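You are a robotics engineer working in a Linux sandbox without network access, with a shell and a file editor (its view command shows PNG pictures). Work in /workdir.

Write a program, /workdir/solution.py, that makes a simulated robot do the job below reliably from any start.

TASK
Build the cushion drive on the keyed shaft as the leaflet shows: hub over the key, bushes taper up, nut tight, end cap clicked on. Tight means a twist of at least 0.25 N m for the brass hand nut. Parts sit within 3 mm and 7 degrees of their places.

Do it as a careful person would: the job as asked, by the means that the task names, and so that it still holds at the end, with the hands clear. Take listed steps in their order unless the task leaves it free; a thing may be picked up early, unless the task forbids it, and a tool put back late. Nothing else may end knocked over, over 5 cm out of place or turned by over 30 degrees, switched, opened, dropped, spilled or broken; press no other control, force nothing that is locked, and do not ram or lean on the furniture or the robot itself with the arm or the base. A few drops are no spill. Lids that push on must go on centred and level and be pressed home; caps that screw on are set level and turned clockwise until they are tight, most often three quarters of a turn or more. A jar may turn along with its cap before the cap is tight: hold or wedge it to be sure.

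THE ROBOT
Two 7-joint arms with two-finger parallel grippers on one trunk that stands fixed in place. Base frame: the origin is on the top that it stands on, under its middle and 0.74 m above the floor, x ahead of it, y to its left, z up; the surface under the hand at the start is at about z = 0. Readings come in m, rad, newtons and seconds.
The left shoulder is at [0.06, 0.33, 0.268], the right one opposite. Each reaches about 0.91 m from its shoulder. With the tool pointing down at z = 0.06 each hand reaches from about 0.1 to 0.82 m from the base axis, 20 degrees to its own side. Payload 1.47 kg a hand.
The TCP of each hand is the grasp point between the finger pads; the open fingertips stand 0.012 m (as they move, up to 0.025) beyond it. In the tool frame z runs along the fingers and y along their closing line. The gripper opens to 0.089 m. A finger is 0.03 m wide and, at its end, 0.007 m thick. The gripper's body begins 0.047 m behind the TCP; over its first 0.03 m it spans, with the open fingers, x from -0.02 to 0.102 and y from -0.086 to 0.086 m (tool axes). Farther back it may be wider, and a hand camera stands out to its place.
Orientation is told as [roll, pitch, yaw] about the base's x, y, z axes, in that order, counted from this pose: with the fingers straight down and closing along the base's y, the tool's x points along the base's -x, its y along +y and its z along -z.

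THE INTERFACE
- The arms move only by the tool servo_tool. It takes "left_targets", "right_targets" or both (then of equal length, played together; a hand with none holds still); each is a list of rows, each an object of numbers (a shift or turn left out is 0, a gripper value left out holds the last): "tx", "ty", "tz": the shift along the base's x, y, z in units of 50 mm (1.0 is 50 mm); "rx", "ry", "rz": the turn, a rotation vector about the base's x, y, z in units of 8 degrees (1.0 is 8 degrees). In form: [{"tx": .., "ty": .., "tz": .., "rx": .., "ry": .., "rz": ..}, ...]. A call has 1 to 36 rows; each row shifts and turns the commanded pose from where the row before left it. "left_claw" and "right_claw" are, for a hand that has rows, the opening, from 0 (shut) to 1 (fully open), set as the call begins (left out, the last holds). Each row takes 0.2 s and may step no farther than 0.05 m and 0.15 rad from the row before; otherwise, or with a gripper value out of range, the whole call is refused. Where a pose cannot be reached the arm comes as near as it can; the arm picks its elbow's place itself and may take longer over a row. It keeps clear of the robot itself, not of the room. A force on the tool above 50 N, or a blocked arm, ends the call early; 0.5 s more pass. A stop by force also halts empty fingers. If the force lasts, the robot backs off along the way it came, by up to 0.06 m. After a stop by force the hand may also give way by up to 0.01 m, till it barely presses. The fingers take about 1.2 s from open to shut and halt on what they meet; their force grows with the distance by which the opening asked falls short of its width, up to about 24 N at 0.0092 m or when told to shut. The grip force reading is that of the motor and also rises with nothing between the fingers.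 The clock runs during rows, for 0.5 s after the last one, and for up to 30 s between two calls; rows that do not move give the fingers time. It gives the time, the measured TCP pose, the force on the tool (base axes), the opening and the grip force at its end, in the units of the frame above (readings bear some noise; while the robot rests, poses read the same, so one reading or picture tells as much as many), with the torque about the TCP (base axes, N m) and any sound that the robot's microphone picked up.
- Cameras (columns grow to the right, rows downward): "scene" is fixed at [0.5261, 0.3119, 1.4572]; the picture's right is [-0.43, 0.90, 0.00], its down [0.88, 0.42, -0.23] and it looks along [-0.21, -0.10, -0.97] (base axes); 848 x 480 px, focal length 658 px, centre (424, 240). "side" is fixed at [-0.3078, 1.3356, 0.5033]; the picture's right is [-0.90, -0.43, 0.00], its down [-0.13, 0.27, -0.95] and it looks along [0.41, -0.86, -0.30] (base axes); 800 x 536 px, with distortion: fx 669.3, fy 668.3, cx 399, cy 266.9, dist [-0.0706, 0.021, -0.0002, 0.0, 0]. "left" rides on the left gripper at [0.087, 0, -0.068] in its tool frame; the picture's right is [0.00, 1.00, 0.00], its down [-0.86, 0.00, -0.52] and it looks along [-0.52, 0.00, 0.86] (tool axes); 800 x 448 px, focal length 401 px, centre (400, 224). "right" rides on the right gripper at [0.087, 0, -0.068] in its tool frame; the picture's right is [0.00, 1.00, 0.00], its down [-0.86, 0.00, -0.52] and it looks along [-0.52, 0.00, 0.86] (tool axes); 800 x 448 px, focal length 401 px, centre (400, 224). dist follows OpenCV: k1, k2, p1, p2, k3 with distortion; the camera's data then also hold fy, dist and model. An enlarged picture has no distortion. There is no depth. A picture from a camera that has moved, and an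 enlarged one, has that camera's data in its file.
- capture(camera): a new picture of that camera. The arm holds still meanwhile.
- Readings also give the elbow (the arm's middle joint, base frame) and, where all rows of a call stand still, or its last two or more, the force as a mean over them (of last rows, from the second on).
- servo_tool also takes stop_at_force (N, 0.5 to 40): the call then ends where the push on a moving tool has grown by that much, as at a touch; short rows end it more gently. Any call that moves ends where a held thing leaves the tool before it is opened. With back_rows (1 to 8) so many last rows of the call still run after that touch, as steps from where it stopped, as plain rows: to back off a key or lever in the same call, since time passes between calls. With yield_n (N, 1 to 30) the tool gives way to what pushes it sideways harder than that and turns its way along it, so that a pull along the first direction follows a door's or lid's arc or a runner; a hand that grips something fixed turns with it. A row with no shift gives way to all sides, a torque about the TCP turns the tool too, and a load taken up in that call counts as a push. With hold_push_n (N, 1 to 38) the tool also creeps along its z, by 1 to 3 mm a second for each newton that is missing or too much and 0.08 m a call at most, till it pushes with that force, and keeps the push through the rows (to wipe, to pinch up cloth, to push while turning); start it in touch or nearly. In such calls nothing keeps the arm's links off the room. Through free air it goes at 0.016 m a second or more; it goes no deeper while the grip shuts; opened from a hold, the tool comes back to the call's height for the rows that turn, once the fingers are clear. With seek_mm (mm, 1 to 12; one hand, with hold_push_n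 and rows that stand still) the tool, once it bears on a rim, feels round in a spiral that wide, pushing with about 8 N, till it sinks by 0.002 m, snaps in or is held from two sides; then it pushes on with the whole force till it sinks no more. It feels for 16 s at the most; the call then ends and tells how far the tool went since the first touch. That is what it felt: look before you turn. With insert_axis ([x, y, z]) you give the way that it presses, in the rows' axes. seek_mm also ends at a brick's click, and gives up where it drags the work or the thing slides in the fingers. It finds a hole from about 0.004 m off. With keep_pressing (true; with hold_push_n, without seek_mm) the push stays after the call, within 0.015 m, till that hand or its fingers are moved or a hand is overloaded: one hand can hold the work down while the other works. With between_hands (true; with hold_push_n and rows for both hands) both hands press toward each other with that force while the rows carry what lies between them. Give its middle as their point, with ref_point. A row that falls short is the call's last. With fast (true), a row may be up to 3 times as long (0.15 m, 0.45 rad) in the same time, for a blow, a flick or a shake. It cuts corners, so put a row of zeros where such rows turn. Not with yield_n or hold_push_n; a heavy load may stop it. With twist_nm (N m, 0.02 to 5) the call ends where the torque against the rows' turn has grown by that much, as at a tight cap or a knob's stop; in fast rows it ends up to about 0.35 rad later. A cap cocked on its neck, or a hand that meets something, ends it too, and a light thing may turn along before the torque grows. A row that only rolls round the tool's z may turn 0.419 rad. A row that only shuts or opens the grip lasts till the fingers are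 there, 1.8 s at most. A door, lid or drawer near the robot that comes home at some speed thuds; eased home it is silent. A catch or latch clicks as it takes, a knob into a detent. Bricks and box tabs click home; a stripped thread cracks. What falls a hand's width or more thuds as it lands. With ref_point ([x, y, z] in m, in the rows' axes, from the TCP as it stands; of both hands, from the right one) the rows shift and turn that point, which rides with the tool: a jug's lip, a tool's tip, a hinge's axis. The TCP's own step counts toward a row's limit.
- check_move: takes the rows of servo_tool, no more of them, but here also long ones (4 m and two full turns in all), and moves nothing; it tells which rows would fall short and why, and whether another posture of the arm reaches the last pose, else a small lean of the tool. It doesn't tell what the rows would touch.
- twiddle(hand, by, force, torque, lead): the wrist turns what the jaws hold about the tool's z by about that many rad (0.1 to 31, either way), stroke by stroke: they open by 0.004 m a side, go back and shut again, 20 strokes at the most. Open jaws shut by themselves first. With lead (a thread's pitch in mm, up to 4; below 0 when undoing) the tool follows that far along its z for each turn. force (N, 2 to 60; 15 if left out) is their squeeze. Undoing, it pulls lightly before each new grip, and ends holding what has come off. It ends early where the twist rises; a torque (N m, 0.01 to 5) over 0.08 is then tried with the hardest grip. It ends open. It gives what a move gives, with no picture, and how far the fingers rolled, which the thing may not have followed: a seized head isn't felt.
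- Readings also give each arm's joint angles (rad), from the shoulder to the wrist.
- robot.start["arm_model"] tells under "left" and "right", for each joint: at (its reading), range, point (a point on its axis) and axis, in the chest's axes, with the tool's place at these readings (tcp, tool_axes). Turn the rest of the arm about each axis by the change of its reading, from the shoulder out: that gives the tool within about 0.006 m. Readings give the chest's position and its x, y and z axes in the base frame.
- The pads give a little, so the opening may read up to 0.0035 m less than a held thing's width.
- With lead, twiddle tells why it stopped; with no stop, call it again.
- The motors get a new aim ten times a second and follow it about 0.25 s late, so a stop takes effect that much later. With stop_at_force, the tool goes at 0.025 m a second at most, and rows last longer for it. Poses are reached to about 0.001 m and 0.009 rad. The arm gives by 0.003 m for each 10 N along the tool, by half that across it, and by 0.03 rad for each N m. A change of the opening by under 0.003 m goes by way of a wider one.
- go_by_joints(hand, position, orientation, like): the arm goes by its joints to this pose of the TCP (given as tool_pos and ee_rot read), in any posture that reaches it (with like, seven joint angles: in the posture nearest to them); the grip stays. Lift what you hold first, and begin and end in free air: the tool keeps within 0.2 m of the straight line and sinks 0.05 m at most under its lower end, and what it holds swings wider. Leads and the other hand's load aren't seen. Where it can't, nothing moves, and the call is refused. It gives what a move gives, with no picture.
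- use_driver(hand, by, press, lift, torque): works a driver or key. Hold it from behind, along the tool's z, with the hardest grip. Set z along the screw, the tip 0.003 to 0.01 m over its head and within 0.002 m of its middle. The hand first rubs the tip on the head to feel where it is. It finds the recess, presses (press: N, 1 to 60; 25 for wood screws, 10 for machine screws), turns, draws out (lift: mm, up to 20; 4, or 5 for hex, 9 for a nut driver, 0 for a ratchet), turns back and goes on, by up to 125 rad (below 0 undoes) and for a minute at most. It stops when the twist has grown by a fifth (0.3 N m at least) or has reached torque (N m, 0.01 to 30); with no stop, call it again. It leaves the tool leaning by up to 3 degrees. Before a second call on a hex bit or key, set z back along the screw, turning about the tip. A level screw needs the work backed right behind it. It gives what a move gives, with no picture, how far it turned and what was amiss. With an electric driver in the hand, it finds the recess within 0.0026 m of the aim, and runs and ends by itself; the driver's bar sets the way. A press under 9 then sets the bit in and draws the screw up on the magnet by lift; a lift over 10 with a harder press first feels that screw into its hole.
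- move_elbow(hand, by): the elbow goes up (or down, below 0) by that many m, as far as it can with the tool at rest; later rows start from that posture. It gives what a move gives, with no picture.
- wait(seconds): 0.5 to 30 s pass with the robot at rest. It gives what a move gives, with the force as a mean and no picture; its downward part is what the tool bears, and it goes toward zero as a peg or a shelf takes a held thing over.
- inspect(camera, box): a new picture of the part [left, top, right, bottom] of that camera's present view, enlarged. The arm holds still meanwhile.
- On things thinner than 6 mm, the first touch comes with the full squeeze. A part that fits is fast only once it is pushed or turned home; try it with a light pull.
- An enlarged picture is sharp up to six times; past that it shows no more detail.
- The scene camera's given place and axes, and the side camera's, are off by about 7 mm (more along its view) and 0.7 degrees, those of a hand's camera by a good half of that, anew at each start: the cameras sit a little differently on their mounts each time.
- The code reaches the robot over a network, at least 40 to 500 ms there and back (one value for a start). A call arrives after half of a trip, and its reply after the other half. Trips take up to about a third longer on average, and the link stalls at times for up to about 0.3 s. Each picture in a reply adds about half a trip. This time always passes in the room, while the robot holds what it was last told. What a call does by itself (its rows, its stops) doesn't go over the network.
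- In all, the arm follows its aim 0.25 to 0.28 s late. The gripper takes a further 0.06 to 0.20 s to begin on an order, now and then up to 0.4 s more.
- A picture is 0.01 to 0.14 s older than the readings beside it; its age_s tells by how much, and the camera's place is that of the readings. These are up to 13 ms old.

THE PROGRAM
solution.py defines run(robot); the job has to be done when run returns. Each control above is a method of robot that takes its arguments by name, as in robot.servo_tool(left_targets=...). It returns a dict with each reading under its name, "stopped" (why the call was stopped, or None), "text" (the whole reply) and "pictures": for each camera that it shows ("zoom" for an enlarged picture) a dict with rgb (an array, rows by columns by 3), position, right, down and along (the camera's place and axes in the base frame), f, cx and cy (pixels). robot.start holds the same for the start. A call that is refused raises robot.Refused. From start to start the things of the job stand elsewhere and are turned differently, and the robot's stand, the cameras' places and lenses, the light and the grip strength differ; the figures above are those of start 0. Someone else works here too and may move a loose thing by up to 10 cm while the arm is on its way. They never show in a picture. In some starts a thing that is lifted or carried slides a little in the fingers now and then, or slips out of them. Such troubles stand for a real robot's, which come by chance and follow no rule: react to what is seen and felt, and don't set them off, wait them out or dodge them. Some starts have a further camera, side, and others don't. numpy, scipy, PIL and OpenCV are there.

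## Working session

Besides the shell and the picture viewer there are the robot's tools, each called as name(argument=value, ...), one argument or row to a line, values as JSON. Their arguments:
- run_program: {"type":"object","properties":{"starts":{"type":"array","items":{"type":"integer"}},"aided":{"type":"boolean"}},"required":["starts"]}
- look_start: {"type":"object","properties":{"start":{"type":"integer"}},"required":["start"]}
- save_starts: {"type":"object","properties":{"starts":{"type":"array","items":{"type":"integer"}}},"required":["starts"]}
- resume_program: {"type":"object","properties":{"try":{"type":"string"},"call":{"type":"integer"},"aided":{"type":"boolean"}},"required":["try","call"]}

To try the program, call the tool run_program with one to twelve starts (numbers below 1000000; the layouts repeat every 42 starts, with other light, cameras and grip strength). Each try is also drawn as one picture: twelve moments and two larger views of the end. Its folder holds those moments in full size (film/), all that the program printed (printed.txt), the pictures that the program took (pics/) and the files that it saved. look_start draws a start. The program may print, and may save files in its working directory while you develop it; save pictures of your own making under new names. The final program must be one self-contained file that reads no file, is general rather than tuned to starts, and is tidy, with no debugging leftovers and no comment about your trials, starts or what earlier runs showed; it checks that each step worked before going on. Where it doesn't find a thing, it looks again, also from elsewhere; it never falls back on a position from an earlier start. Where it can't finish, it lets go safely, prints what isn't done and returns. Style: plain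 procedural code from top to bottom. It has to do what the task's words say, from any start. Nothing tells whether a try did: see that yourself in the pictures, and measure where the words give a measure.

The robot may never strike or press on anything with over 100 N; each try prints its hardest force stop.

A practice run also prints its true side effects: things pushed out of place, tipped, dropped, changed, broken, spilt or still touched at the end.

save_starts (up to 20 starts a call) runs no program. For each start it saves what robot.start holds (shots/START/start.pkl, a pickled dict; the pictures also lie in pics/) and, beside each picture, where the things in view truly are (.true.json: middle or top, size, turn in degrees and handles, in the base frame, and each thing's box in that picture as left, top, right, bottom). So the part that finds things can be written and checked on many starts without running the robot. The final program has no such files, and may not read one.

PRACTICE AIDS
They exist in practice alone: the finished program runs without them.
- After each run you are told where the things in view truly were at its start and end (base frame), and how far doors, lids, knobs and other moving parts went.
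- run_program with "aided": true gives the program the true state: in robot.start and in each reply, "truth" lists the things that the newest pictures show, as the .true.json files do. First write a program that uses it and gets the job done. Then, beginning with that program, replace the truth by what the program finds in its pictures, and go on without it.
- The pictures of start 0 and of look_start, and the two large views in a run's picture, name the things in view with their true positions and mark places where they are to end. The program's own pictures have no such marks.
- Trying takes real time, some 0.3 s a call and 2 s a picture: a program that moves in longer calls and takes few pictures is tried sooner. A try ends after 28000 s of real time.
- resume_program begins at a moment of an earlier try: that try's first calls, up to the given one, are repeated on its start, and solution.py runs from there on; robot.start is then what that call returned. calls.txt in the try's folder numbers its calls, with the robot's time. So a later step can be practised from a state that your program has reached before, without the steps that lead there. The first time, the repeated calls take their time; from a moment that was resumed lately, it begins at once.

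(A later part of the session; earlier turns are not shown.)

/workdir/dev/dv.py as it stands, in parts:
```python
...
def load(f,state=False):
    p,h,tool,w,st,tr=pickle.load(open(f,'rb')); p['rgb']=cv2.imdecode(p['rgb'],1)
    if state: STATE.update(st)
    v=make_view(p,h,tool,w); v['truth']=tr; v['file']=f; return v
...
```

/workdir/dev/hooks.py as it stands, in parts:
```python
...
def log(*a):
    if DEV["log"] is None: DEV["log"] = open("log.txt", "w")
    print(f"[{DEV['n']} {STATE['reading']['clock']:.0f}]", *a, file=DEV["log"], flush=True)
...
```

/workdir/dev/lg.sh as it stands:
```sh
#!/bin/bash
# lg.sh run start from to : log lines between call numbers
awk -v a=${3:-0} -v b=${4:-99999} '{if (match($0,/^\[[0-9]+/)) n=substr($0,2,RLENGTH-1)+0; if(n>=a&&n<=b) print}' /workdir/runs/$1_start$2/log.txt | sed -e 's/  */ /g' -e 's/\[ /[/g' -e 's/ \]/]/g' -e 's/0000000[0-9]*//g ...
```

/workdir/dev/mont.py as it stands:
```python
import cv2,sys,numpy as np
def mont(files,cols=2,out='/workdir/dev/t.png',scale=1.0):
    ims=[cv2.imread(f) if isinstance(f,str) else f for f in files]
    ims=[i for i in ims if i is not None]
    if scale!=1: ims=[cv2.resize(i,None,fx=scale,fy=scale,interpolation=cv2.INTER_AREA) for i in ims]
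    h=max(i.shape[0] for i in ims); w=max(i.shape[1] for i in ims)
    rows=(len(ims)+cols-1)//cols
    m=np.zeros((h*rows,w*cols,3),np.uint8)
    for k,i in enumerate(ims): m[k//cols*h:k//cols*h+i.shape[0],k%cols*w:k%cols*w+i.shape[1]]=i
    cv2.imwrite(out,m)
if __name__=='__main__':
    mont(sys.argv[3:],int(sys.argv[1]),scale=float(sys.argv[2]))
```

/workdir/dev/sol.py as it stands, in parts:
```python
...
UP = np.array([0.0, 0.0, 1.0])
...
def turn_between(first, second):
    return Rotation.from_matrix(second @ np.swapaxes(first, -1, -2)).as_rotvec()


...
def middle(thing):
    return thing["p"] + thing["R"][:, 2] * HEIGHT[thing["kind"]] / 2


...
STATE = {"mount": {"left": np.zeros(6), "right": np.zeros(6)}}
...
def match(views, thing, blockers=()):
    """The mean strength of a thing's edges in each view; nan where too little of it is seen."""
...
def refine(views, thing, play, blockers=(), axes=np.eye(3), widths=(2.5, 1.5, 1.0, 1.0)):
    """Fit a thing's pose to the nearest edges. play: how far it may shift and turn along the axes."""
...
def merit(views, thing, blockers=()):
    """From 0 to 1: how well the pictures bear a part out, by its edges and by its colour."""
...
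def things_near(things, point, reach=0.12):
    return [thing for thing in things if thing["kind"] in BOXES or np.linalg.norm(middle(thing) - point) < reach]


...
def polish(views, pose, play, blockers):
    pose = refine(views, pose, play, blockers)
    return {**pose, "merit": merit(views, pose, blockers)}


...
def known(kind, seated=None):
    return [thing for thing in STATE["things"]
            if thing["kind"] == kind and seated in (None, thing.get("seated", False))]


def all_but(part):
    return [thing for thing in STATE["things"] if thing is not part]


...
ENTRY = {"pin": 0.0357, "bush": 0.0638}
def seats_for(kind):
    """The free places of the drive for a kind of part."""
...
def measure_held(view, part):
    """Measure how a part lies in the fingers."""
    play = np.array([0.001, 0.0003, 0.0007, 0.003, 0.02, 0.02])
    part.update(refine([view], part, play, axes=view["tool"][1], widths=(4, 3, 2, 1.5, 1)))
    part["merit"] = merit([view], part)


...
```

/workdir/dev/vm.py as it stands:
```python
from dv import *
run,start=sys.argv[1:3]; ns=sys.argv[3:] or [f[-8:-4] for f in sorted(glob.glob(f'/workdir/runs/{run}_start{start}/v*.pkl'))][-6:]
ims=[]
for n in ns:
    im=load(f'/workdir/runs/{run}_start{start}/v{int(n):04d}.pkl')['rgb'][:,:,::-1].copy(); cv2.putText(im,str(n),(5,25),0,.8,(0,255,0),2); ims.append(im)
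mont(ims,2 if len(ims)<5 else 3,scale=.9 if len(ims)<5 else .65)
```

```bash
cd /workdir/dev; for s in 5 0; do n=$(grep "CHECKPOINT stop" ../runs/015_start$s/log.txt | sed 's/\[\([0-9]*\).*/\1/'); W=220 ./lg.sh 015 $s $n; done; python3 vm.py 015 5
```

```text
[109 231] look right
[109 231] <measure_held 0.1s> shift(tool) [0.6 0.27 0.34] turn [0. 0.1 -0.] nut [250.3 -1.3 141.] tilt 0.1 hd 61 yaw 52.2 m 0.64 None
[109 231] CHECKPOINT stop
[110 232] move right [0.251 0.001 0.162] ok err [0.3 -1.1 1.1] [-1. 1. -0.] F [0.6 -0.6 -1.5] w 0.0394 {'speed': 0.05}
[111 235] servo_tool stopped: stopped in row 1 (right hand): the force on the tool changed by as much as was asked []
[111 235] move right [0.251 0.001 0.126] SHORT err [1. 0.4 11.] [1. -1. -0.] F [-0.4 2.3 -0.2] w 0.0394 {'saf': 4}
[111 235] NOTE nut [251.2 0.5 107.2] tilt 0.1 hd -145 yaw 52.2 m 0.64
[112 236] servo_tool stopped: stopped in row 1 (right hand): the force on the tool changed by as much as was asked []
[112 236] move right [0.251 0.001 0.126] SHORT err [1. 0.3 11.] [2. -3. -0.] F [0.6 3.7 -3.4] w 0.0394 {'saf': 8}
[112 236] NOTE nut [251.3 0.4 107.2] tilt 0.2 hd -148 yaw 52.2 m 0.64
[113 236] look right
[113 236] NOTE nut z nut [250.2 0. 106.2] tilt 0.0 hd 0 yaw 0.0 m 0.00 | nut [250.7 0.2 107.2] tilt 0.4 hd 100 yaw -0.0 m 0.00
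[113 236] CHECKPOINT on
[114 238] move right [0.252 0.001 0.137] ok err [0. 0. -0.1] [0. 0. 0.] F [0. -0.7 0.1] w 0.0477 {'width': 0.048}
[115 238] look right
[115 238] NOTE nut z nut [250.2 0. 106.2] tilt 0.0 hd 0 yaw 0.0 m 0.00 | nut [252.1 1.1 108.4] tilt 0.6 hd 163 yaw 0.0 m 0.00
[115 238] CHECKPOINT free
[116 240] move right [0.25 0. 0.134] ok err [-0.4 -2.1 0.3] [-4. 7. -0.] F [0.5 -0.7 0.] w 0.0477 {'speed': 0.05}
[117 282] twiddle {'hand': 'right', 'by': 9.4, 'force': 15, 'torque': 0.3, 'lead': 1.5} None
[117 282] twiddle stopped: [('fingers rolled', 9.407), ('strokes', 5)]
[117 282] NOTE [0.2501 0.0004 0.1309] [0. -0.05 -0.01] fingers rolled: 9.407
strokes: 5
[118 282] look right
[118 282] NOTE nut z nut [250.2 0. 103.8] tilt 0.0 hd 0 yaw 0.0 m 0.00 | nut [252. 1.2 106.] tilt 0.5 hd 39 yaw -0.0 m 0.00
[118 282] CHECKPOINT t
[119 324] twiddle {'hand': 'right', 'by': 9.4, 'force': 15, 'torque': 0.3, 'lead': 1.5} None
[119 324] twiddle stopped: [('fingers rolled', 9.407), ('strokes', 5)]
[119 324] NOTE [0.25 0.0003 0.128] [-0.02 -0.02 0.01] fingers rolled: 9.407
strokes: 5
[120 324] look right
[120 324] NOTE nut z nut [250.2 0. 101.2] tilt 0.0 hd 0 yaw 0.0 m 0.00 | nut [251.8 1.2 103.3] tilt 0.8 hd -60 yaw 0.0 m 0.00
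[120 324] CHECKPOINT t
[121 366] twiddle {'hand': 'right', 'by': 9.4, 'force': 15, 'torque': 0.3, 'lead': 1.5} None
[121 366] twiddle stopped: [('fingers rolled', 9.407), ('strokes', 5)]
[121 366] NOTE [0.2497 0.0005 0.125] [-0.03 0.04 -0.02] fingers rolled: 9.407
strokes: 5
[122 366] look right
[122 366] NOTE nut z nut [250.2 0. 99.4] tilt 0.0 hd 0 yaw 0.0 m 0.00 | nut [251.1 0.7 100.9] tilt 0.4 hd 63 yaw -0.0 m 0.00
[122 366] CHECKPOINT t
[106 230] look right
[106 230] <measure_held 0.1s> shift(tool) [-0.17 0.06 -0.29] turn [0. -0.3 0.] nut [299. 151.3 141.1] tilt 0.3 hd 178 yaw 22.0 m 0.51 None
[106 230] CHECKPOINT stop
[107 231] move right [0.298 0.151 0.16] ok err [0.1 0.6 0.1] [-0. -5. -0.] F [-0.8 0. -1.2] w 0.04 {'speed': 0.05}
[108 233] servo_tool stopped: stopped in row 1 (right hand): the force on the tool changed by as much as was asked []
[108 233] move right [0.298 0.151 0.124] SHORT err [0.6 0.9 31.5] [-2. -4. -0.] F [0.6 -2.2 0.1] w 0.04 {'saf': 4}
[108 233] NOTE nut [300. 151. 127.7] tilt 0.2 hd 152 yaw 22.0 m 0.51
[109 234] servo_tool stopped: stopped in row 1 (right hand): the force on the tool changed by as much as was asked []
[109 234] move right [0.298 0.151 0.124] SHORT err [0.6 1.1 31.3] [-0. -5. -0.] F [-0.1 0.6 -1.4] w 0.04 {'saf': 8}
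[109 234] NOTE nut [300.1 151.2 127.5] tilt 0.3 hd 178 yaw 22.0 m 0.51
[110 234] look right
[110 234] NOTE nut z nut [299.3 150.1 127.4] tilt 0.0 hd 0 yaw 0.0 m 0.00 | nut [299.2 151.2 127.1] tilt 1.6 hd 115 yaw 0.0 m 0.00
[110 234] CHECKPOINT on
[111 235] move right [0.299 0.152 0.156] ok err [-0.3 -0.1 0.6] [0. 0. 0.] F [0.3 0.3 0.4] w 0.048 {'width': 0.048}
[112 235] look right
[112 235] NOTE nut z nut [299.3 150.1 106.] tilt 0.0 hd 0 yaw 0.0 m 0.00 | nut [300.8 149.4 108.1] tilt 0.4 hd -28 yaw 0.0 m 0.00
[112 235] CHECKPOINT free
[113 237] move right [0.299 0.15 0.133] ok err [-0.6 -0.2 -0.1] [-0. -5. -0.] F [-0.2 -0.9 0.2] w 0.048 {'speed': 0.05}
[114 277] twiddle {'hand': 'right', 'by': 9.4, 'force': 15, 'torque': 0.3, 'lead': 1.5} None
[114 277] twiddle stopped: [('fingers rolled', 9.407), ('strokes', 4)]
[114 277] NOTE [0.3 0.1504 0.1311] [0. 0. 0.02] fingers rolled: 9.407
strokes: 4
[115 277] look right
[115 277] NOTE nut z nut [299.3 150.1 103.6] tilt 0.0 hd 0 yaw 0.0 m 0.00 | nut [301. 149.5 105.5] tilt 0.4 hd 1 yaw 0.0 m 0.00
[115 277] CHECKPOINT t
[116 318] twiddle {'hand': 'right', 'by': 9.4, 'force': 15, 'torque': 0.3, 'lead': 1.5} None
[116 318] twiddle stopped: [('fingers rolled', 9.407), ('strokes', 4)]
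[116 318] NOTE [0.3002 0.1505 0.1283] [0.01 0. -0.01] fingers rolled: 9.407
strokes: 4
[117 318] look right
[117 318] NOTE nut z nut [299.3 150.1 101.4] tilt 0.0 hd 0 yaw 0.0 m 0.00 | nut [301. 149.4 103.4] tilt 0.4 hd 40 yaw -0.0 m 0.00
[117 318] CHECKPOINT t
[118 359] twiddle {'hand': 'right', 'by': 9.4, 'force': 15, 'torque': 0.3, 'lead': 1.5} None
[118 359] twiddle stopped: [('fingers rolled', 9.407), ('strokes', 4)]
[118 359] NOTE [0.3001 0.1506 0.1256] [0.04 0.03 -0.01] fingers rolled: 9.407
strokes: 4
[119 359] look right
[119 359] NOTE nut z nut [299.3 150.1 99.4] tilt 0.0 hd 0 yaw 0.0 m 0.00 | nut [301.5 149.4 101.5] tilt 0.1 hd 105 yaw 0.0 m 0.00
[119 359] CHECKPOINT t
```

View /workdir/dev/t.png

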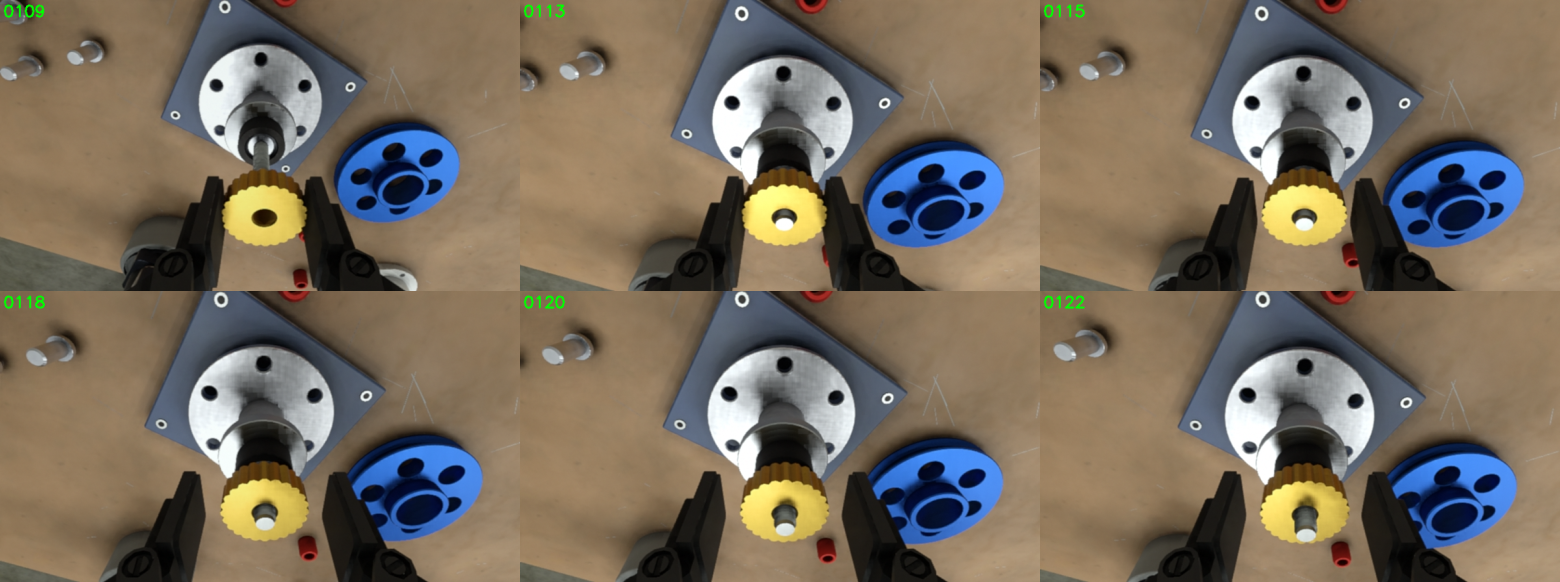

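```bash
cd /workdir/dev; cat > tins.py <<'E'
import sys,re,glob,numpy as np
np.set_printoptions(precision=1,suppress=True,linewidth=200)
A=lambda s:np.array(s.split(),float)
for d in sorted(glob.glob(f'/workdir/runs/{sys.argv[1]}_start*')):
    L=open(d+'/log.txt').read().split('\n'); print(d)
    for i,l in enumerate(L):
        if '<measure_held' in l and any(k+' [' in l for k in sys.argv[2:]):
            sh=re.search(r'shift\(tool\) \[([^\]]*)\] turn \[([^\]]*)\] (\w+)',l); out=f"{l.split()[0]} {sh[3]} sh{A(sh[1])}"
            for m in L[i+1:i+12]:
                e=re.search(r'err \[([^\]]*)\]',m)
                if e: out+=f" | {'seek' if 'seek' in m else 'saf' if 'stop_at' in m else 'pre'} {A(e[1])}"
                if '<insert' in m: out+=' => '+m.split('> ')[1].replace('off seat','').replace('  ',' '); break
            print('  ',re.sub(' +',' ',out))
E
python3 tins.py 013 bush pin | head -70
```

```text
/workdir/runs/013_start19
   [88 pin sh[-0.4 -0.1 0.1] | pre [-0.2 0.6 -0.5] | saf [ 0.6 -0.2 3.3] => True [ 1. -0.4 0.5]
   [105 pin sh[ 0.4 -0.2 0.4] | pre [-0.4 -0.7 0.1] | saf [-0.5 -0.5 3.9] => True [-0.6 -0.4 1. ]
   [120 pin sh[-0.8 0.1 0.2] | pre [-0.4 -0.1 -0.5] | saf [-0.5 0. 3.1] => True [-0.7 -0.1 0.1]
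   [136 pin sh[-0.2 0. -0.1] | pre [ 0.6 -0.6 0.5] | saf [-0.1 0.1 3.1] => True [-0. -0.2 0.1]
   [152 pin sh[-0.2 0.2 -0.2] | pre [ 0.6 -0.3 -0.4] | saf [ 0.9 -0.9 3.4] => True [ 1.1 -0.8 0.4]
   [168 pin sh[ 0.2 0.3 -0. ] | pre [-0.2 -1. 0. ] | saf [ 0.2 -0.4 3.1] => True [ 0.1 -0.5 0.1]
   [184 pin sh[-0.5 0.3 -0.2] | pre [0.1 2.6 0.4] | saf [0.3 1. 3. ] => True [0.1 0.8 0. ]
   [202 pin sh[0.6 0. 0.5] | pre [-0.1 1. -1.2] | saf [0.3 0.1 2.6] => True [ 0.1 0.3 -0.5]
   [218 bush sh[-0.4 0.2 0.3] | pre [ 0.3 -0.7 -0.1] | saf [ 0.4 -0.5 25.6] | seek [ -2.2 -0.5 -22.7] => True [-1.7 -0.9 -0.1]
   [235 bush sh[-0.8 0.1 0.4] | pre [-0.8 0.7 0.6] | saf [-0.1 1. 25.5] | seek [ -2. 0.4 -22. ] => True [-1.8 1.8 0.5]
   [252 bush sh[-0.6 0.2 0.8] | pre [-0.6 -0.5 -0.2] | saf [-0.6 0.4 24.1] | seek [ -2. 2.8 -22.1] => True [-2.4 3.1 -1. ]
   [269 bush sh[-0.9 0.2 0.9] | pre [ 0.3 -0.2 -0.1] | saf [-0.3 1.1 26.1] | seek [ -2.5 -3.6 -23.7] => True [-2.6 -2.4 -0.6]
   [286 bush sh[-1. 0.1 0.5] | pre [-1.2 1.4 0.2] | saf [-1.3 1.3 26.6] | seek [-0.4 -0.2 -0.1] => False [-1.5 1.3 23.5]
   [292 bush sh[-0.6 0.1 0.2] | pre [-0.2 -0.3 -0.5] | saf [ 0.1 0.3 24.4] | seek [ -0.4 -1. -22.4] => True [-0.2 -0.7 -1. ]
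   [311 bush sh[-0.1 0.3 0.5] | pre [-0.3 0.5 -0.7] | saf [ 0.3 -0.4 25.4] | seek [ -1.2 2.1 -23. ] => True [-0.9 1.4 -0.6]
/workdir/runs/013_start2
   [69 pin sh[-0.1 -0. 0.6] | pre [ 0.1 -0.3 -0.1] | saf [-0.5 0.2 4. ] => True [-0.6 0.4 1.1]
   [87 pin sh[-0.4 0.2 0.1] | pre [0.3 0.3 0.3] | saf [ 0.7 -0.6 3.2] => True [ 0.7 -0.7 0.2]
   [103 pin sh[ 0.3 -0.8 0.8] | pre [-0.3 -1.8 -0.5] | saf [ 0.4 -2.1 2. ] => True [ 0.1 -2.2 -0.9]
   [119 pin sh[-0.3 -0.2 0.1] | pre [ 1. -0.6 -0.4] | saf [ 0.6 -0.2 2.7] => True [ 0.7 -0.1 -0.3]
   [135 pin sh[0.3 0.2 0. ] | pre [ 0.6 -0.8 1.3] | saf [ 0.4 -0.6 3.1] => True [ 0.3 -0.4 0.1]
   [153 pin sh[-0.3 0.3 0.2] | pre [-0.1 -1.4 0.6] | saf [ 0.3 -0.5 3. ] => True [ 0.2 -0.5 0. ]
   [169 bush sh[0.2 0.5 0.9] | pre [ 0.3 -1. 1. ] | saf [ 0.2 0.1 24.2] | seek [ 0.8 -2.3 -21.7] => True [ 1.1 -1.2 -0.6]
   [186 bush sh[-1.5 -0. 0.4] | pre [0.2 0.5 0. ] | saf [ 0.4 0.5 26.5] | seek [ 0.3 -0.6 -23.6] => True [ 0.5 -0.3 -0.1]
   [203 bush sh[-0.9 0.2 0.4] | pre [ 0.3 -2. 0.5] | saf [ 1.3 -1.1 25.1] | seek [ -0.8 -0.2 -22.2] => True [ 0.4 -1.6 -0.1]
   [220 bush sh[-0.6 0.1 0.7] | pre [-1.2 0.3 -0.6] | saf [-0.8 1.1 26.5] | seek [ 1.2 -1.8 -23.9] => True [ 0.4 -0.8 -0.4]
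   [237 bush sh[-1.1 -0.2 0.9] | pre [-2.3 1.5 0.6] | saf [-2. 1.3 26.5] | seek [-0.9 2. -0.2] => False [-2.5 3.3 23.3]
   [243 bush sh[-0.2 -0.1 -0.1] | pre [ 2.1 1.2 -0.6] | saf [ 2.5 1.1 26.7] | seek [-0.1 1.7 -0.2] => False [ 2.4 2.6 23.5]
   [249 bush sh[0.1 0.2 0.5] | pre [ 0.5 1.5 -0.6] | saf [ 0.4 1.7 25.1] | seek [ -2.6 -1.2 -23. ] => True [-2.2 0.3 -0.9]
   [266 bush sh[-1.3 -0.4 1. ] | pre [ 0.7 -0.5 -0.8] | saf [ 0.7 -0.8 24.3] | seek [ -1.1 -0.5 -22. ] => True [-0.3 -1.4 -0.7]
/workdir/runs/013_start34
   [71 pin sh[-0. 0.3 1. ] | pre [ 0.1 -0.1 0.7] | saf [ 0. -0.1 2.3] => True [-0.1 0.1 -0.5]
   [101 pin sh[0.4 0.2 0.3] | pre [0.9 1.1 1.3] | saf [ 0.3 -0. 9.2] | seek [ 0.3 0.9 -7.6] => True [ 0.1 0.9 -1.4]
   [118 pin sh[-0.1 0.2 0. ] | pre [ 0.3 -0.3 -0.9] | saf [ 0.8 -0.5 3.2] => True [ 0.7 -0.4 0.2]
   [134 pin sh[-0.7 0.3 -0.2] | pre [-0.8 -0.1 0.2] | saf [ 0.5 -0.3 3.6] => True [ 0.4 -0.2 0.6]
   [167 pin sh[1. 0.3 0.5] | pre [-0.9 0.3 -0.7] | saf [-0.3 -0.3 2.6] => True [-0.1 -0.4 -0.2]
   [204 pin sh[0.3 0.7 0.1] | pre [0.2 0.2 1.2] | saf [0.4 0.1 2.7] => True [ 0.7 -0.1 -0.3]
   [220 bush sh[-1.8 -0.3 1. ] | pre [-1.5 -0. 0.2] | saf [-0.5 -0.6 2.9] => True [-0.6 -0.5 -0.1]
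   [236 bush sh[-1. -0.1 0.8] | pre [0.5 1. 0.4] | saf [ 0.6 0.8 24.9] | seek [ -0.8 -0.8 -22.3] => True [-0.2 -0. -0.5]
   [253 bush sh[-1. -0. 0.3] | pre [-0.2 0. -0.4] | saf [ 0.1 -0.1 25.1] | seek [ -0.6 0.9 -22.4] => True [-0.8 0.9 -0.3]
   [270 bush sh[-1.1 -0.2 1. ] | pre [0.2 1.3 0.3] | saf [ 0.9 0.4 25.4] | seek [ -1.5 -0.7 -23.2] => True [-0.7 -0.1 -0.8]
   [287 bush sh[-1.1 -0.1 0.8] | pre [-0.6 -0.5 0.9] | saf [-0.3 -0.6 24.8] | seek [ -1.2 0.7 -22.3] => True [-1.4 0.2 -0.5]
   [321 bush sh[-1.2 -0.2 0.8] | pre [-0.1 -0.1 0.4] | saf [-0.3 -0.3 24.4] | seek [ -0.5 -0.3 -22. ] => True [-0.9 -0.5 -0.6]
/workdir/runs/013_start5
   [69 pin sh[0.2 0.1 0.2] | pre [-0. -0.1 0.1] | saf [0.8 0.6 2.8] => True [ 0.9 0.6 -0.2]
   [87 pin sh[-0.7 0.2 0.1] | pre [-0.6 -0.2 0.3] | saf [-0.3 -0.1 2.9] => True [-0.3 -0.3 -0.1]
   [103 pin sh[0.1 0.4 0.4] | pre [ 0.1 -0.7 0.5] | saf [-0.1 -0.4 2.8] => True [-0.3 -0.3 -0.2]
   [119 pin sh[-0.7 0.3 0. ] | pre [ 0.2 -0.1 0.5] | saf [ 0.1 -0.9 2.9] => True [ 0.2 -0.7 -0.1]
   [135 pin sh[-0.4 0. 0. ] | pre [ 0.4 -0.7 -0.5] | saf [ 0.6 -1.5 3.1] => True [ 0.6 -1.4 0.1]
   [151 pin sh[-0.3 -0.1 0.2] | pre [ 0.3 -0.5 -0.2] | saf [-0.2 -0.3 3. ] => True [-0.1 -0.5 0. ]
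   [169 bush sh[-0.7 0.4 0.7] | pre [ 0.4 -0.8 1. ] | saf [ 0.1 0.2 24.5] | seek [ -0.3 0.4 -21.6] => True [-0.5 0.3 -0. ]
   [186 bush sh[-1.3 0.1 0.4] | pre [ 1.3 -0.3 -0.4] | saf [ 0.7 -0.3 25.4] | seek [ -0.7 0.1 -22.4] => True [ 0.1 -0.3 0. ]
   [203 bush sh[-0.9 -0. 0.8] | pre [ 0.2 -0.5 0.7] | saf [-0.3 0.2 24. ] | seek [ 0.4 0.8 -21.7] => True [ 0. 0.8 -0.7]
   [220 bush sh[-1.4 0. 0.7] | pre [1. 0.2 0.5] | saf [ 1. 0.6 25.5] | seek [ -1.9 -2.5 -23.1] => True [-0.8 -2. -0.6]
   [237 bush sh[-0.6 -0. 1.1] | pre [-0.3 1.2 0. ] | saf [-0.1 1.3 25.8] | seek [ 0.4 -0.8 -23.6] => True [ 0.7 0.2 -0.6]
   [254 bush sh[-0.8 -0.2 0.8] | pre [0.5 1. 0.5] | saf [ 0.7 1.1 26.1] | seek [ -3.1 -0.9 -23.7] => True [-2.7 0.2 -0.6]
```

```bash
cd /workdir/dev; cat > theld.py <<'E'
from dv import *
import re,collections
def held_views(run):
    for d in sorted(glob.glob(f'/workdir/runs/{run}_start*')):
        for l in open(d+'/log.txt'):
            m=re.match(r'\[(\d+) .*<measure_held.*turn \[[^\]]*\] (\w+)',l)
            if m:
                v=load(f'{d}/v{int(m[1]):04d}.pkl',True)
                part=min(known(m[2],False),key=lambda t:np.linalg.norm(t['p']-v['tool'][0]))
                yield d.split('/')[-1],int(m[1]),v,part
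if __name__=='__main__':
    S=collections.defaultdict(list)
    for d,n,v,part in held_views(sys.argv[1]):
        R=v['tool'][1]; row=[]
        for play in ([0.001,0.0003,0.0007,0.003,0.02,0.02],[0.001,0.0003,0.00001,0.0001,0.0001,0.02]):
            t=refine([v],part,np.array(play),axes=R,widths=(4,3,2,1.5,1))
            row+=list((middle(t)-middle(part))@R*1000)+[np.degrees(turn_between(part['R'],t['R'])@R)[1],merit([v],t)]
        S[part['kind']].append(row)
    np.set_printoptions(precision=2)
    for k,r in S.items():
        r=np.array(r); print(k,len(r),'\n  med',np.median(r,0),'\n  sd ',r.std(0))
E
python3 theld.py 013
```

```text
hub 4 
  med [ 0.    0.04  0.1   0.34  0.53  0.22  0.05 -0.    0.    0.51] 
  sd  [0.24 0.42 0.44 0.27 0.07 0.35 0.4  0.   0.   0.08]
sleeve 6 
  med [-0.16 -0.03  0.62 -0.22  0.51  0.23 -0.03  0.   -0.    0.49] 
  sd  [0.34 0.3  0.59 0.78 0.07 0.47 0.32 0.   0.   0.08]
pin 26 
  med [-0.16  0.19  0.14 -0.29  0.39 -0.03  0.18  0.   -0.    0.38] 
  sd  [0.44 0.26 0.28 0.34 0.07 0.58 0.26 0.   0.   0.06]
bush 27 
  med [-0.94  0.03  0.74 -0.02  0.44 -0.28  0.07  0.   -0.    0.43] 
  sd  [0.47 0.21 0.29 0.3  0.04 0.47 0.18 0.   0.   0.04]
pulley 4 
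  med [0.05 0.07 0.32 0.18 0.6  0.16 0.09 0.   0.   0.58] 
  sd  [0.09 0.5  0.23 0.31 0.03 0.27 0.51 0.   0.   0.03]
washer 6 
  med [-0.27  0.2   0.45 -0.14  0.55  0.01  0.21  0.    0.    0.52] 
  sd  [0.49 0.14 0.58 0.39 0.2  0.58 0.1  0.   0.   0.2 ]
spacer 4 
  med [-0.68 -0.02  1.31 -0.31  0.41  0.57 -0.03  0.    0.    0.37] 
  sd  [0.3  0.35 0.22 0.39 0.07 0.6  0.21 0.   0.   0.07]
nut 5 
  med [ 0.26  0.33  0.31  0.07  0.54  0.58  0.32  0.   -0.    0.52] 
  sd  [0.59 0.26 0.29 0.25 0.06 0.8  0.24 0.   0.   0.06]
```

```bash
cd /workdir/dev; cat > tseat.py <<'E'
from dv import *
import re,collections
S=collections.defaultdict(list)
for d in sorted(glob.glob(f'/workdir/runs/{sys.argv[1]}_start*')):
    for l in open(d+'/log.txt'):
        m=re.match(r'\[(\d+) .*<check_seated [\d.]+s> \w+ (\w+) \[([^\]]*)\]',l)
        if m:
            v=load(f'{d}/v{int(m[1]):04d}.pkl',True); kind=m[2]; p=np.array(m[3].split(),float)/1000
            part=min(known(kind,True),key=lambda t:np.linalg.norm(t['p']-p))
            bl=things_near(all_but(part),part['p'])
            play=np.array([0.0005,0.0005,0,0,0,0.05])
            a=polish([v],part,play,bl)
            hi=[polish([v],{**part,'p':part['p']+UP*z},play*[.3,.3,0,0,0,1],bl)['merit'] for z in (0.003,0.005,0.0074,0.012,0.02)]
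            S[kind].append([a['merit'],a['merit']-max(hi)]+list((a['p']-part['p'])[:2]*1000))
            if kind in ENTRY:
                for s in seats_for(kind):
                    S[kind+' empty'].append([polish([v],s,play,things_near(STATE['things'],s['p']))['merit']])
np.set_printoptions(precision=2)
for k,r in S.items():
    r=np.array(r); print(k,len(r),'min',r.min(0),'med',np.median(r,0),'max',r.max(0))
E
python3 tseat.py 013; grep -h " shaft \[" ../runs/01[35]_start*/log.txt | cut -c1-80
```

```text
hub 4 min [ 0.52  0.07 -0.17 -0.31] med [ 0.57  0.08  0.19 -0.15] max [0.68 0.09 0.66 0.12]
pin 24 min [ 0.26  0.06 -0.8  -1.14] med [ 0.39  0.16  0.17 -0.3 ] max [0.62 0.28 1.12 1.12]
pin empty 60 min [0.] med [0.09] max [0.53]
bush 24 min [ 0.36 -0.01 -1.54 -1.48] med [ 0.7   0.14  0.01 -0.1 ] max [0.72 0.33 1.06 0.98]
bush empty 60 min [0.] med [0.] max [0.]
sleeve 4 min [ 0.68  0.08 -1.   -0.59] med [ 0.73  0.1   0.08 -0.28] max [0.79 0.12 0.57 0.17]
pulley 4 min [ 0.73  0.01 -1.12 -0.85] med [ 0.75  0.04 -0.7   0.05] max [0.79 0.08 0.38 0.23]
washer 4 min [ 0.6   0.16 -0.47 -0.63] med [ 0.68  0.24 -0.03 -0.28] max [0.72 0.28 0.35 0.45]
spacer 4 min [ 0.43  0.07 -0.39 -0.57] med [ 0.5   0.13 -0.25 -0.15] max [0.55 0.22 0.26 0.73]
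   shaft [300.   49.9  -0. ] tilt 0.0 hd 158 yaw 180.0 m 1.54
   shaft [300.2 -49.2   0. ] tilt 0.0 hd 87 yaw -180.0 m 1.56
   shaft [300.  150.2   0. ] tilt 0.0 hd 95 yaw 180.0 m 1.97
   shaft [250.2   0.   -0. ] tilt 0.0 hd -15 yaw -180.0 m 1.77
   shaft [299.3 150.1  -0. ] tilt 0.0 hd 132 yaw -180.0 m 2.00
   shaft [250.2   0.   -0. ] tilt 0.0 hd -11 yaw -180.0 m 1.80
```

```bash
cd /workdir/dev; grep -n -B4 -A2 "left the tool" ../runs/013_start34/log.txt | sed -e 's/  */ /g' | cut -c1-170; grep "find_again" ../runs/013_start34/log.txt | cut -c1-250
```

```text
215-[146 289] move left [0.517 0.47 0.045] ok err [ 0.2 -0.6 -0.4] [ 5. -3. -2.] F [-0.2 -0.6 -0.7] w 0.0255 {'stop_at_force': 6}
216-[147 291] move left [0.517 0.47 0.045] ok err [ 0. -0.6 -0.6] [ 5. -3. -2.] F [-0.3 -0.9 0.3] w 0.0118 {'width': 0}
217-[148 292] move left [0.517 0.47 0.097] ok err [-0.2 -0.7 -0.2] [ 5. -3. -2.] F [ 0.4 -0.5 0. ] w 0.0118 {'speed': 0.1}
218-[148 292] <plan_put 0.1s> lean 0 seat [0.2984 0.1926 0.0283]
219:[149 297] servo_tool stopped: stopped in row 18 (left hand): the held thing left the tool []
220-[149 297] move left [0.298 0.192 0.092] SHORT err [30.8 11.9 5.7] [ 4. -8. 91.] F [-0.6 -0.1 -0.9] w 0.0 {'speed': 0.15}
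221-[149 297] CHECKPOINT pin
--
435-[300 558] move left [ 0.443 -0.053 0.029] ok err [0.1 0. 0.3] [-2. 2. -1.] F [ 0.2 -0.3 -0.2] w 0.0355 {'stop_at_force': 6}
436-[301 560] move left [ 0.443 -0.053 0.029] ok err [-0.2 0.1 0.1] [-4. 3. -1.] F [-0.1 0.2 0.2] w 0.0215 {'width': 0}
437-[302 561] move left [ 0.443 -0.053 0.081] ok err [-0.5 0.5 -0.4] [-2. 2. -1.] F [ 0.6 -0.2 -0.7] w 0.0215 {'speed': 0.1}
438-[302 561] <plan_put 0.1s> lean 0 seat [0.2628 0.1701 0.0395]
439:[303 564] servo_tool stopped: stopped in row 10 (left hand): the held thing left the tool [('heard', 'thud')]
440-[303 564] move left [0.263 0.17 0.105] SHORT err [ 144.8 -168.3 89.7] [ -4. -4. -125.] F [ 0.7 -0.2 0.5] w 0.0 {'speed': 0.15}
441-[303 564] CHECKPOINT bush
--
517-[356 657] move left [ 0.281 -0.053 0.047] ok err [-0.7 0.2 0.8] [-3. 1. -4.] F [-0.1 -0.2 -0.4] w 0.0682 {'stop_at_force': 6}
518-[357 659] move left [ 0.281 -0.053 0.047] ok err [-0.8 0.4 0.7] [-3. 1. -6.] F [-0.6 0.6 3.1] w 0.0541 {'width': 0}
519-[358 660] move left [ 0.281 -0.053 0.099] ok err [-0.3 0.2 0.2] [-3. 1. -4.] F [0.4 0.1 0.6] w 0.0507 {'speed': 0.1}
520-[358 660] <plan_put 0.3s> lean 0 seat [0.3 0.1504 0.0397]
521:[359 661] servo_tool stopped: stopped in row 1 (left hand): the held thing left the tool []
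522-[359 661] move left [0.3 0.151 0.188] SHORT err [ -18.6 -204.2 -87.8] [ 0. -0. -247.] F [0. 0. 0.2] w 0.0001 {'speed': 0.15}
523-[359 661] CHECKPOINT pulley
[157 308] <find_again 17.6s> ['pin [158.6 373.9  10.3] tilt 97.0 hd -48 yaw 132.2 m 0.41']
[194 373] <find_again 70.0s> ['pin [400.3 251.   14.5] tilt 0.0 hd 13 yaw -0.0 m 0.47']
[311 573] <find_again 12.4s> ['bush [358.4  18.8  -0. ] tilt 0.0 hd -28 yaw 0.0 m 0.73']
[368 678] <find_again 25.6s> ['pulley [280.4 -53.4  -0. ] tilt 0.0 hd -160 yaw 49.4 m 0.75']
```

```bash
cd /workdir/dev; W=200 ./lg.sh 013 2 238 246 | grep -v plan_put; grep -h "stopped: " ../runs/013_start*/log.txt | sed 's/^[^s]*servo_tool//; s/row [0-9]*//; s/(.* hand)//' | sort | uniq -c | sort -rn | cut -c1-250 | head
```

```text
[238 455] move right [0.264 -0.07 0.097] ok err [-2.3 1.5 0.6] [-2. -4. -1.] F [0.6 -0.1 0.2] w 0.0214 {'speed': 0.05}
[239 457] servo_tool stopped: stopped in row 1 (right hand): the force on the tool changed by as much as was asked []
[239 457] move right [0.264 -0.07 0.066] SHORT err [-2. 1.3 26.5] [-3. -6. -1.] F [-0.5 -1. 0.2] w 0.0214 {'saf': 8}
[240 474] servo_tool stopped: [('the right tool went since the first touch', [-0.0011, 0.0016, -0.0003])]
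[240 474] move right [0.262 -0.068 0.093] ok err [-0.9 2. -0.2] [6. -8. 12.] F [1.3 -3.4 11.9] w 0.0214 {'hold_push_n': 15, 'seek_mm': 3, 'insert_axis': [0, 0, -1]}
[240 474] <insert 59.1s> False off seat [-2.5 3.3 23.3]
[241 475] move right [0.263 -0.07 0.105] SHORT err [-2.8 0.5 -4.6] [7. -6. 5.] F [0.3 -0.4 -0.1] w 0.0214 {'speed': 0.05}
[242 479] move right [0.338 -0.029 0.106] ok err [1.4 -0.2 -1.5] [-3. 2. -4.] F [-0.2 -0.2 -0.6] w 0.0214 {'speed': 0.15}
[243 479] look right
[243 479] <measure_held 0.1s> shift(tool) [-0.23 -0.1 -0.14] turn [0. 0. 0.] bush [337.9 -30.2 74.5] tilt 0.2 hd 49 yaw 28.1 m 0.47 | true off [1. 1.2 1.] tilt 0 yaw 116.0
[243 479] <measure_hub 0.1s> hub [299.8 -50.5 27.7] tilt 0.0 hd -142 yaw 179.0 m 0.52
[244 480] move right [0.338 -0.029 0.097] ok err [2.1 1.2 -0.6] [-2. 2. 0.] F [-0.3 -0.5 0.] w 0.0214 {'speed': 0.05}
[245 482] servo_tool stopped: stopped in row 1 (right hand): the force on the tool changed by as much as was asked []
[245 482] move right [0.338 -0.029 0.066] SHORT err [2.5 1.1 26.7] [-2. 2. 0.] F [-0.7 -1. 1.4] w 0.0214 {'saf': 8}
[246 499] servo_tool stopped: [('the right tool went since the first touch', [-0.0003, 0.0016, 0.0001])]
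[246 499] move right [0.34 -0.028 0.093] ok err [-0.1 1.7 -0.2] [-6. -0. -7.] F [0.1 -2.5 8.6] w 0.0214 {'hold_push_n': 15, 'seek_mm': 3, 'insert_axis': [0, 0, -1]}
[246 499] <insert 62.5s> False off seat [2.4 2.6 23.5]
     73  stopped: stopped in  : the force on the tool changed by as much as was asked []
      2  stopped: stopped in  : the held thing left the tool []
      1  stopped: stopped in  : the held thing left the tool [('heard', 'thud')]
      1  stopped: stopped in  : it sank and bears again, or is held from two sides [('the right tool went since the first touch', [0.0005, -0.0017, 0.0])]
      1  stopped: stopped in  : it sank and bears again, or is held from two sides [('the right tool went since the first touch', [0.0004, 0.0005, -0.0217])]
      1  stopped: stopped in  : it sank and bears again, or is held from two sides [('the right tool went since the first touch', [0.0004, -0.0021, -0.0239])]
      1  stopped: stopped in  : it sank and bears again, or is held from two sides [('the right tool went since the first touch', [0.0001, -0.001, -0.0233])]
      1  stopped: stopped in  : it sank and bears again, or is held from two sides [('the right tool went since the first touch', [0.0, -0.0007, -0.0237])]
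      1  stopped: stopped in  : it sank and bears again, or is held from two sides [('the right tool went since the first touch', [-0.0034, -0.0016, -0.0237])]
      1  stopped: stopped in  : it sank and bears again, or is held from two sides [('the right tool went since the first touch', [-0.003, -0.0013, -0.023])]
```

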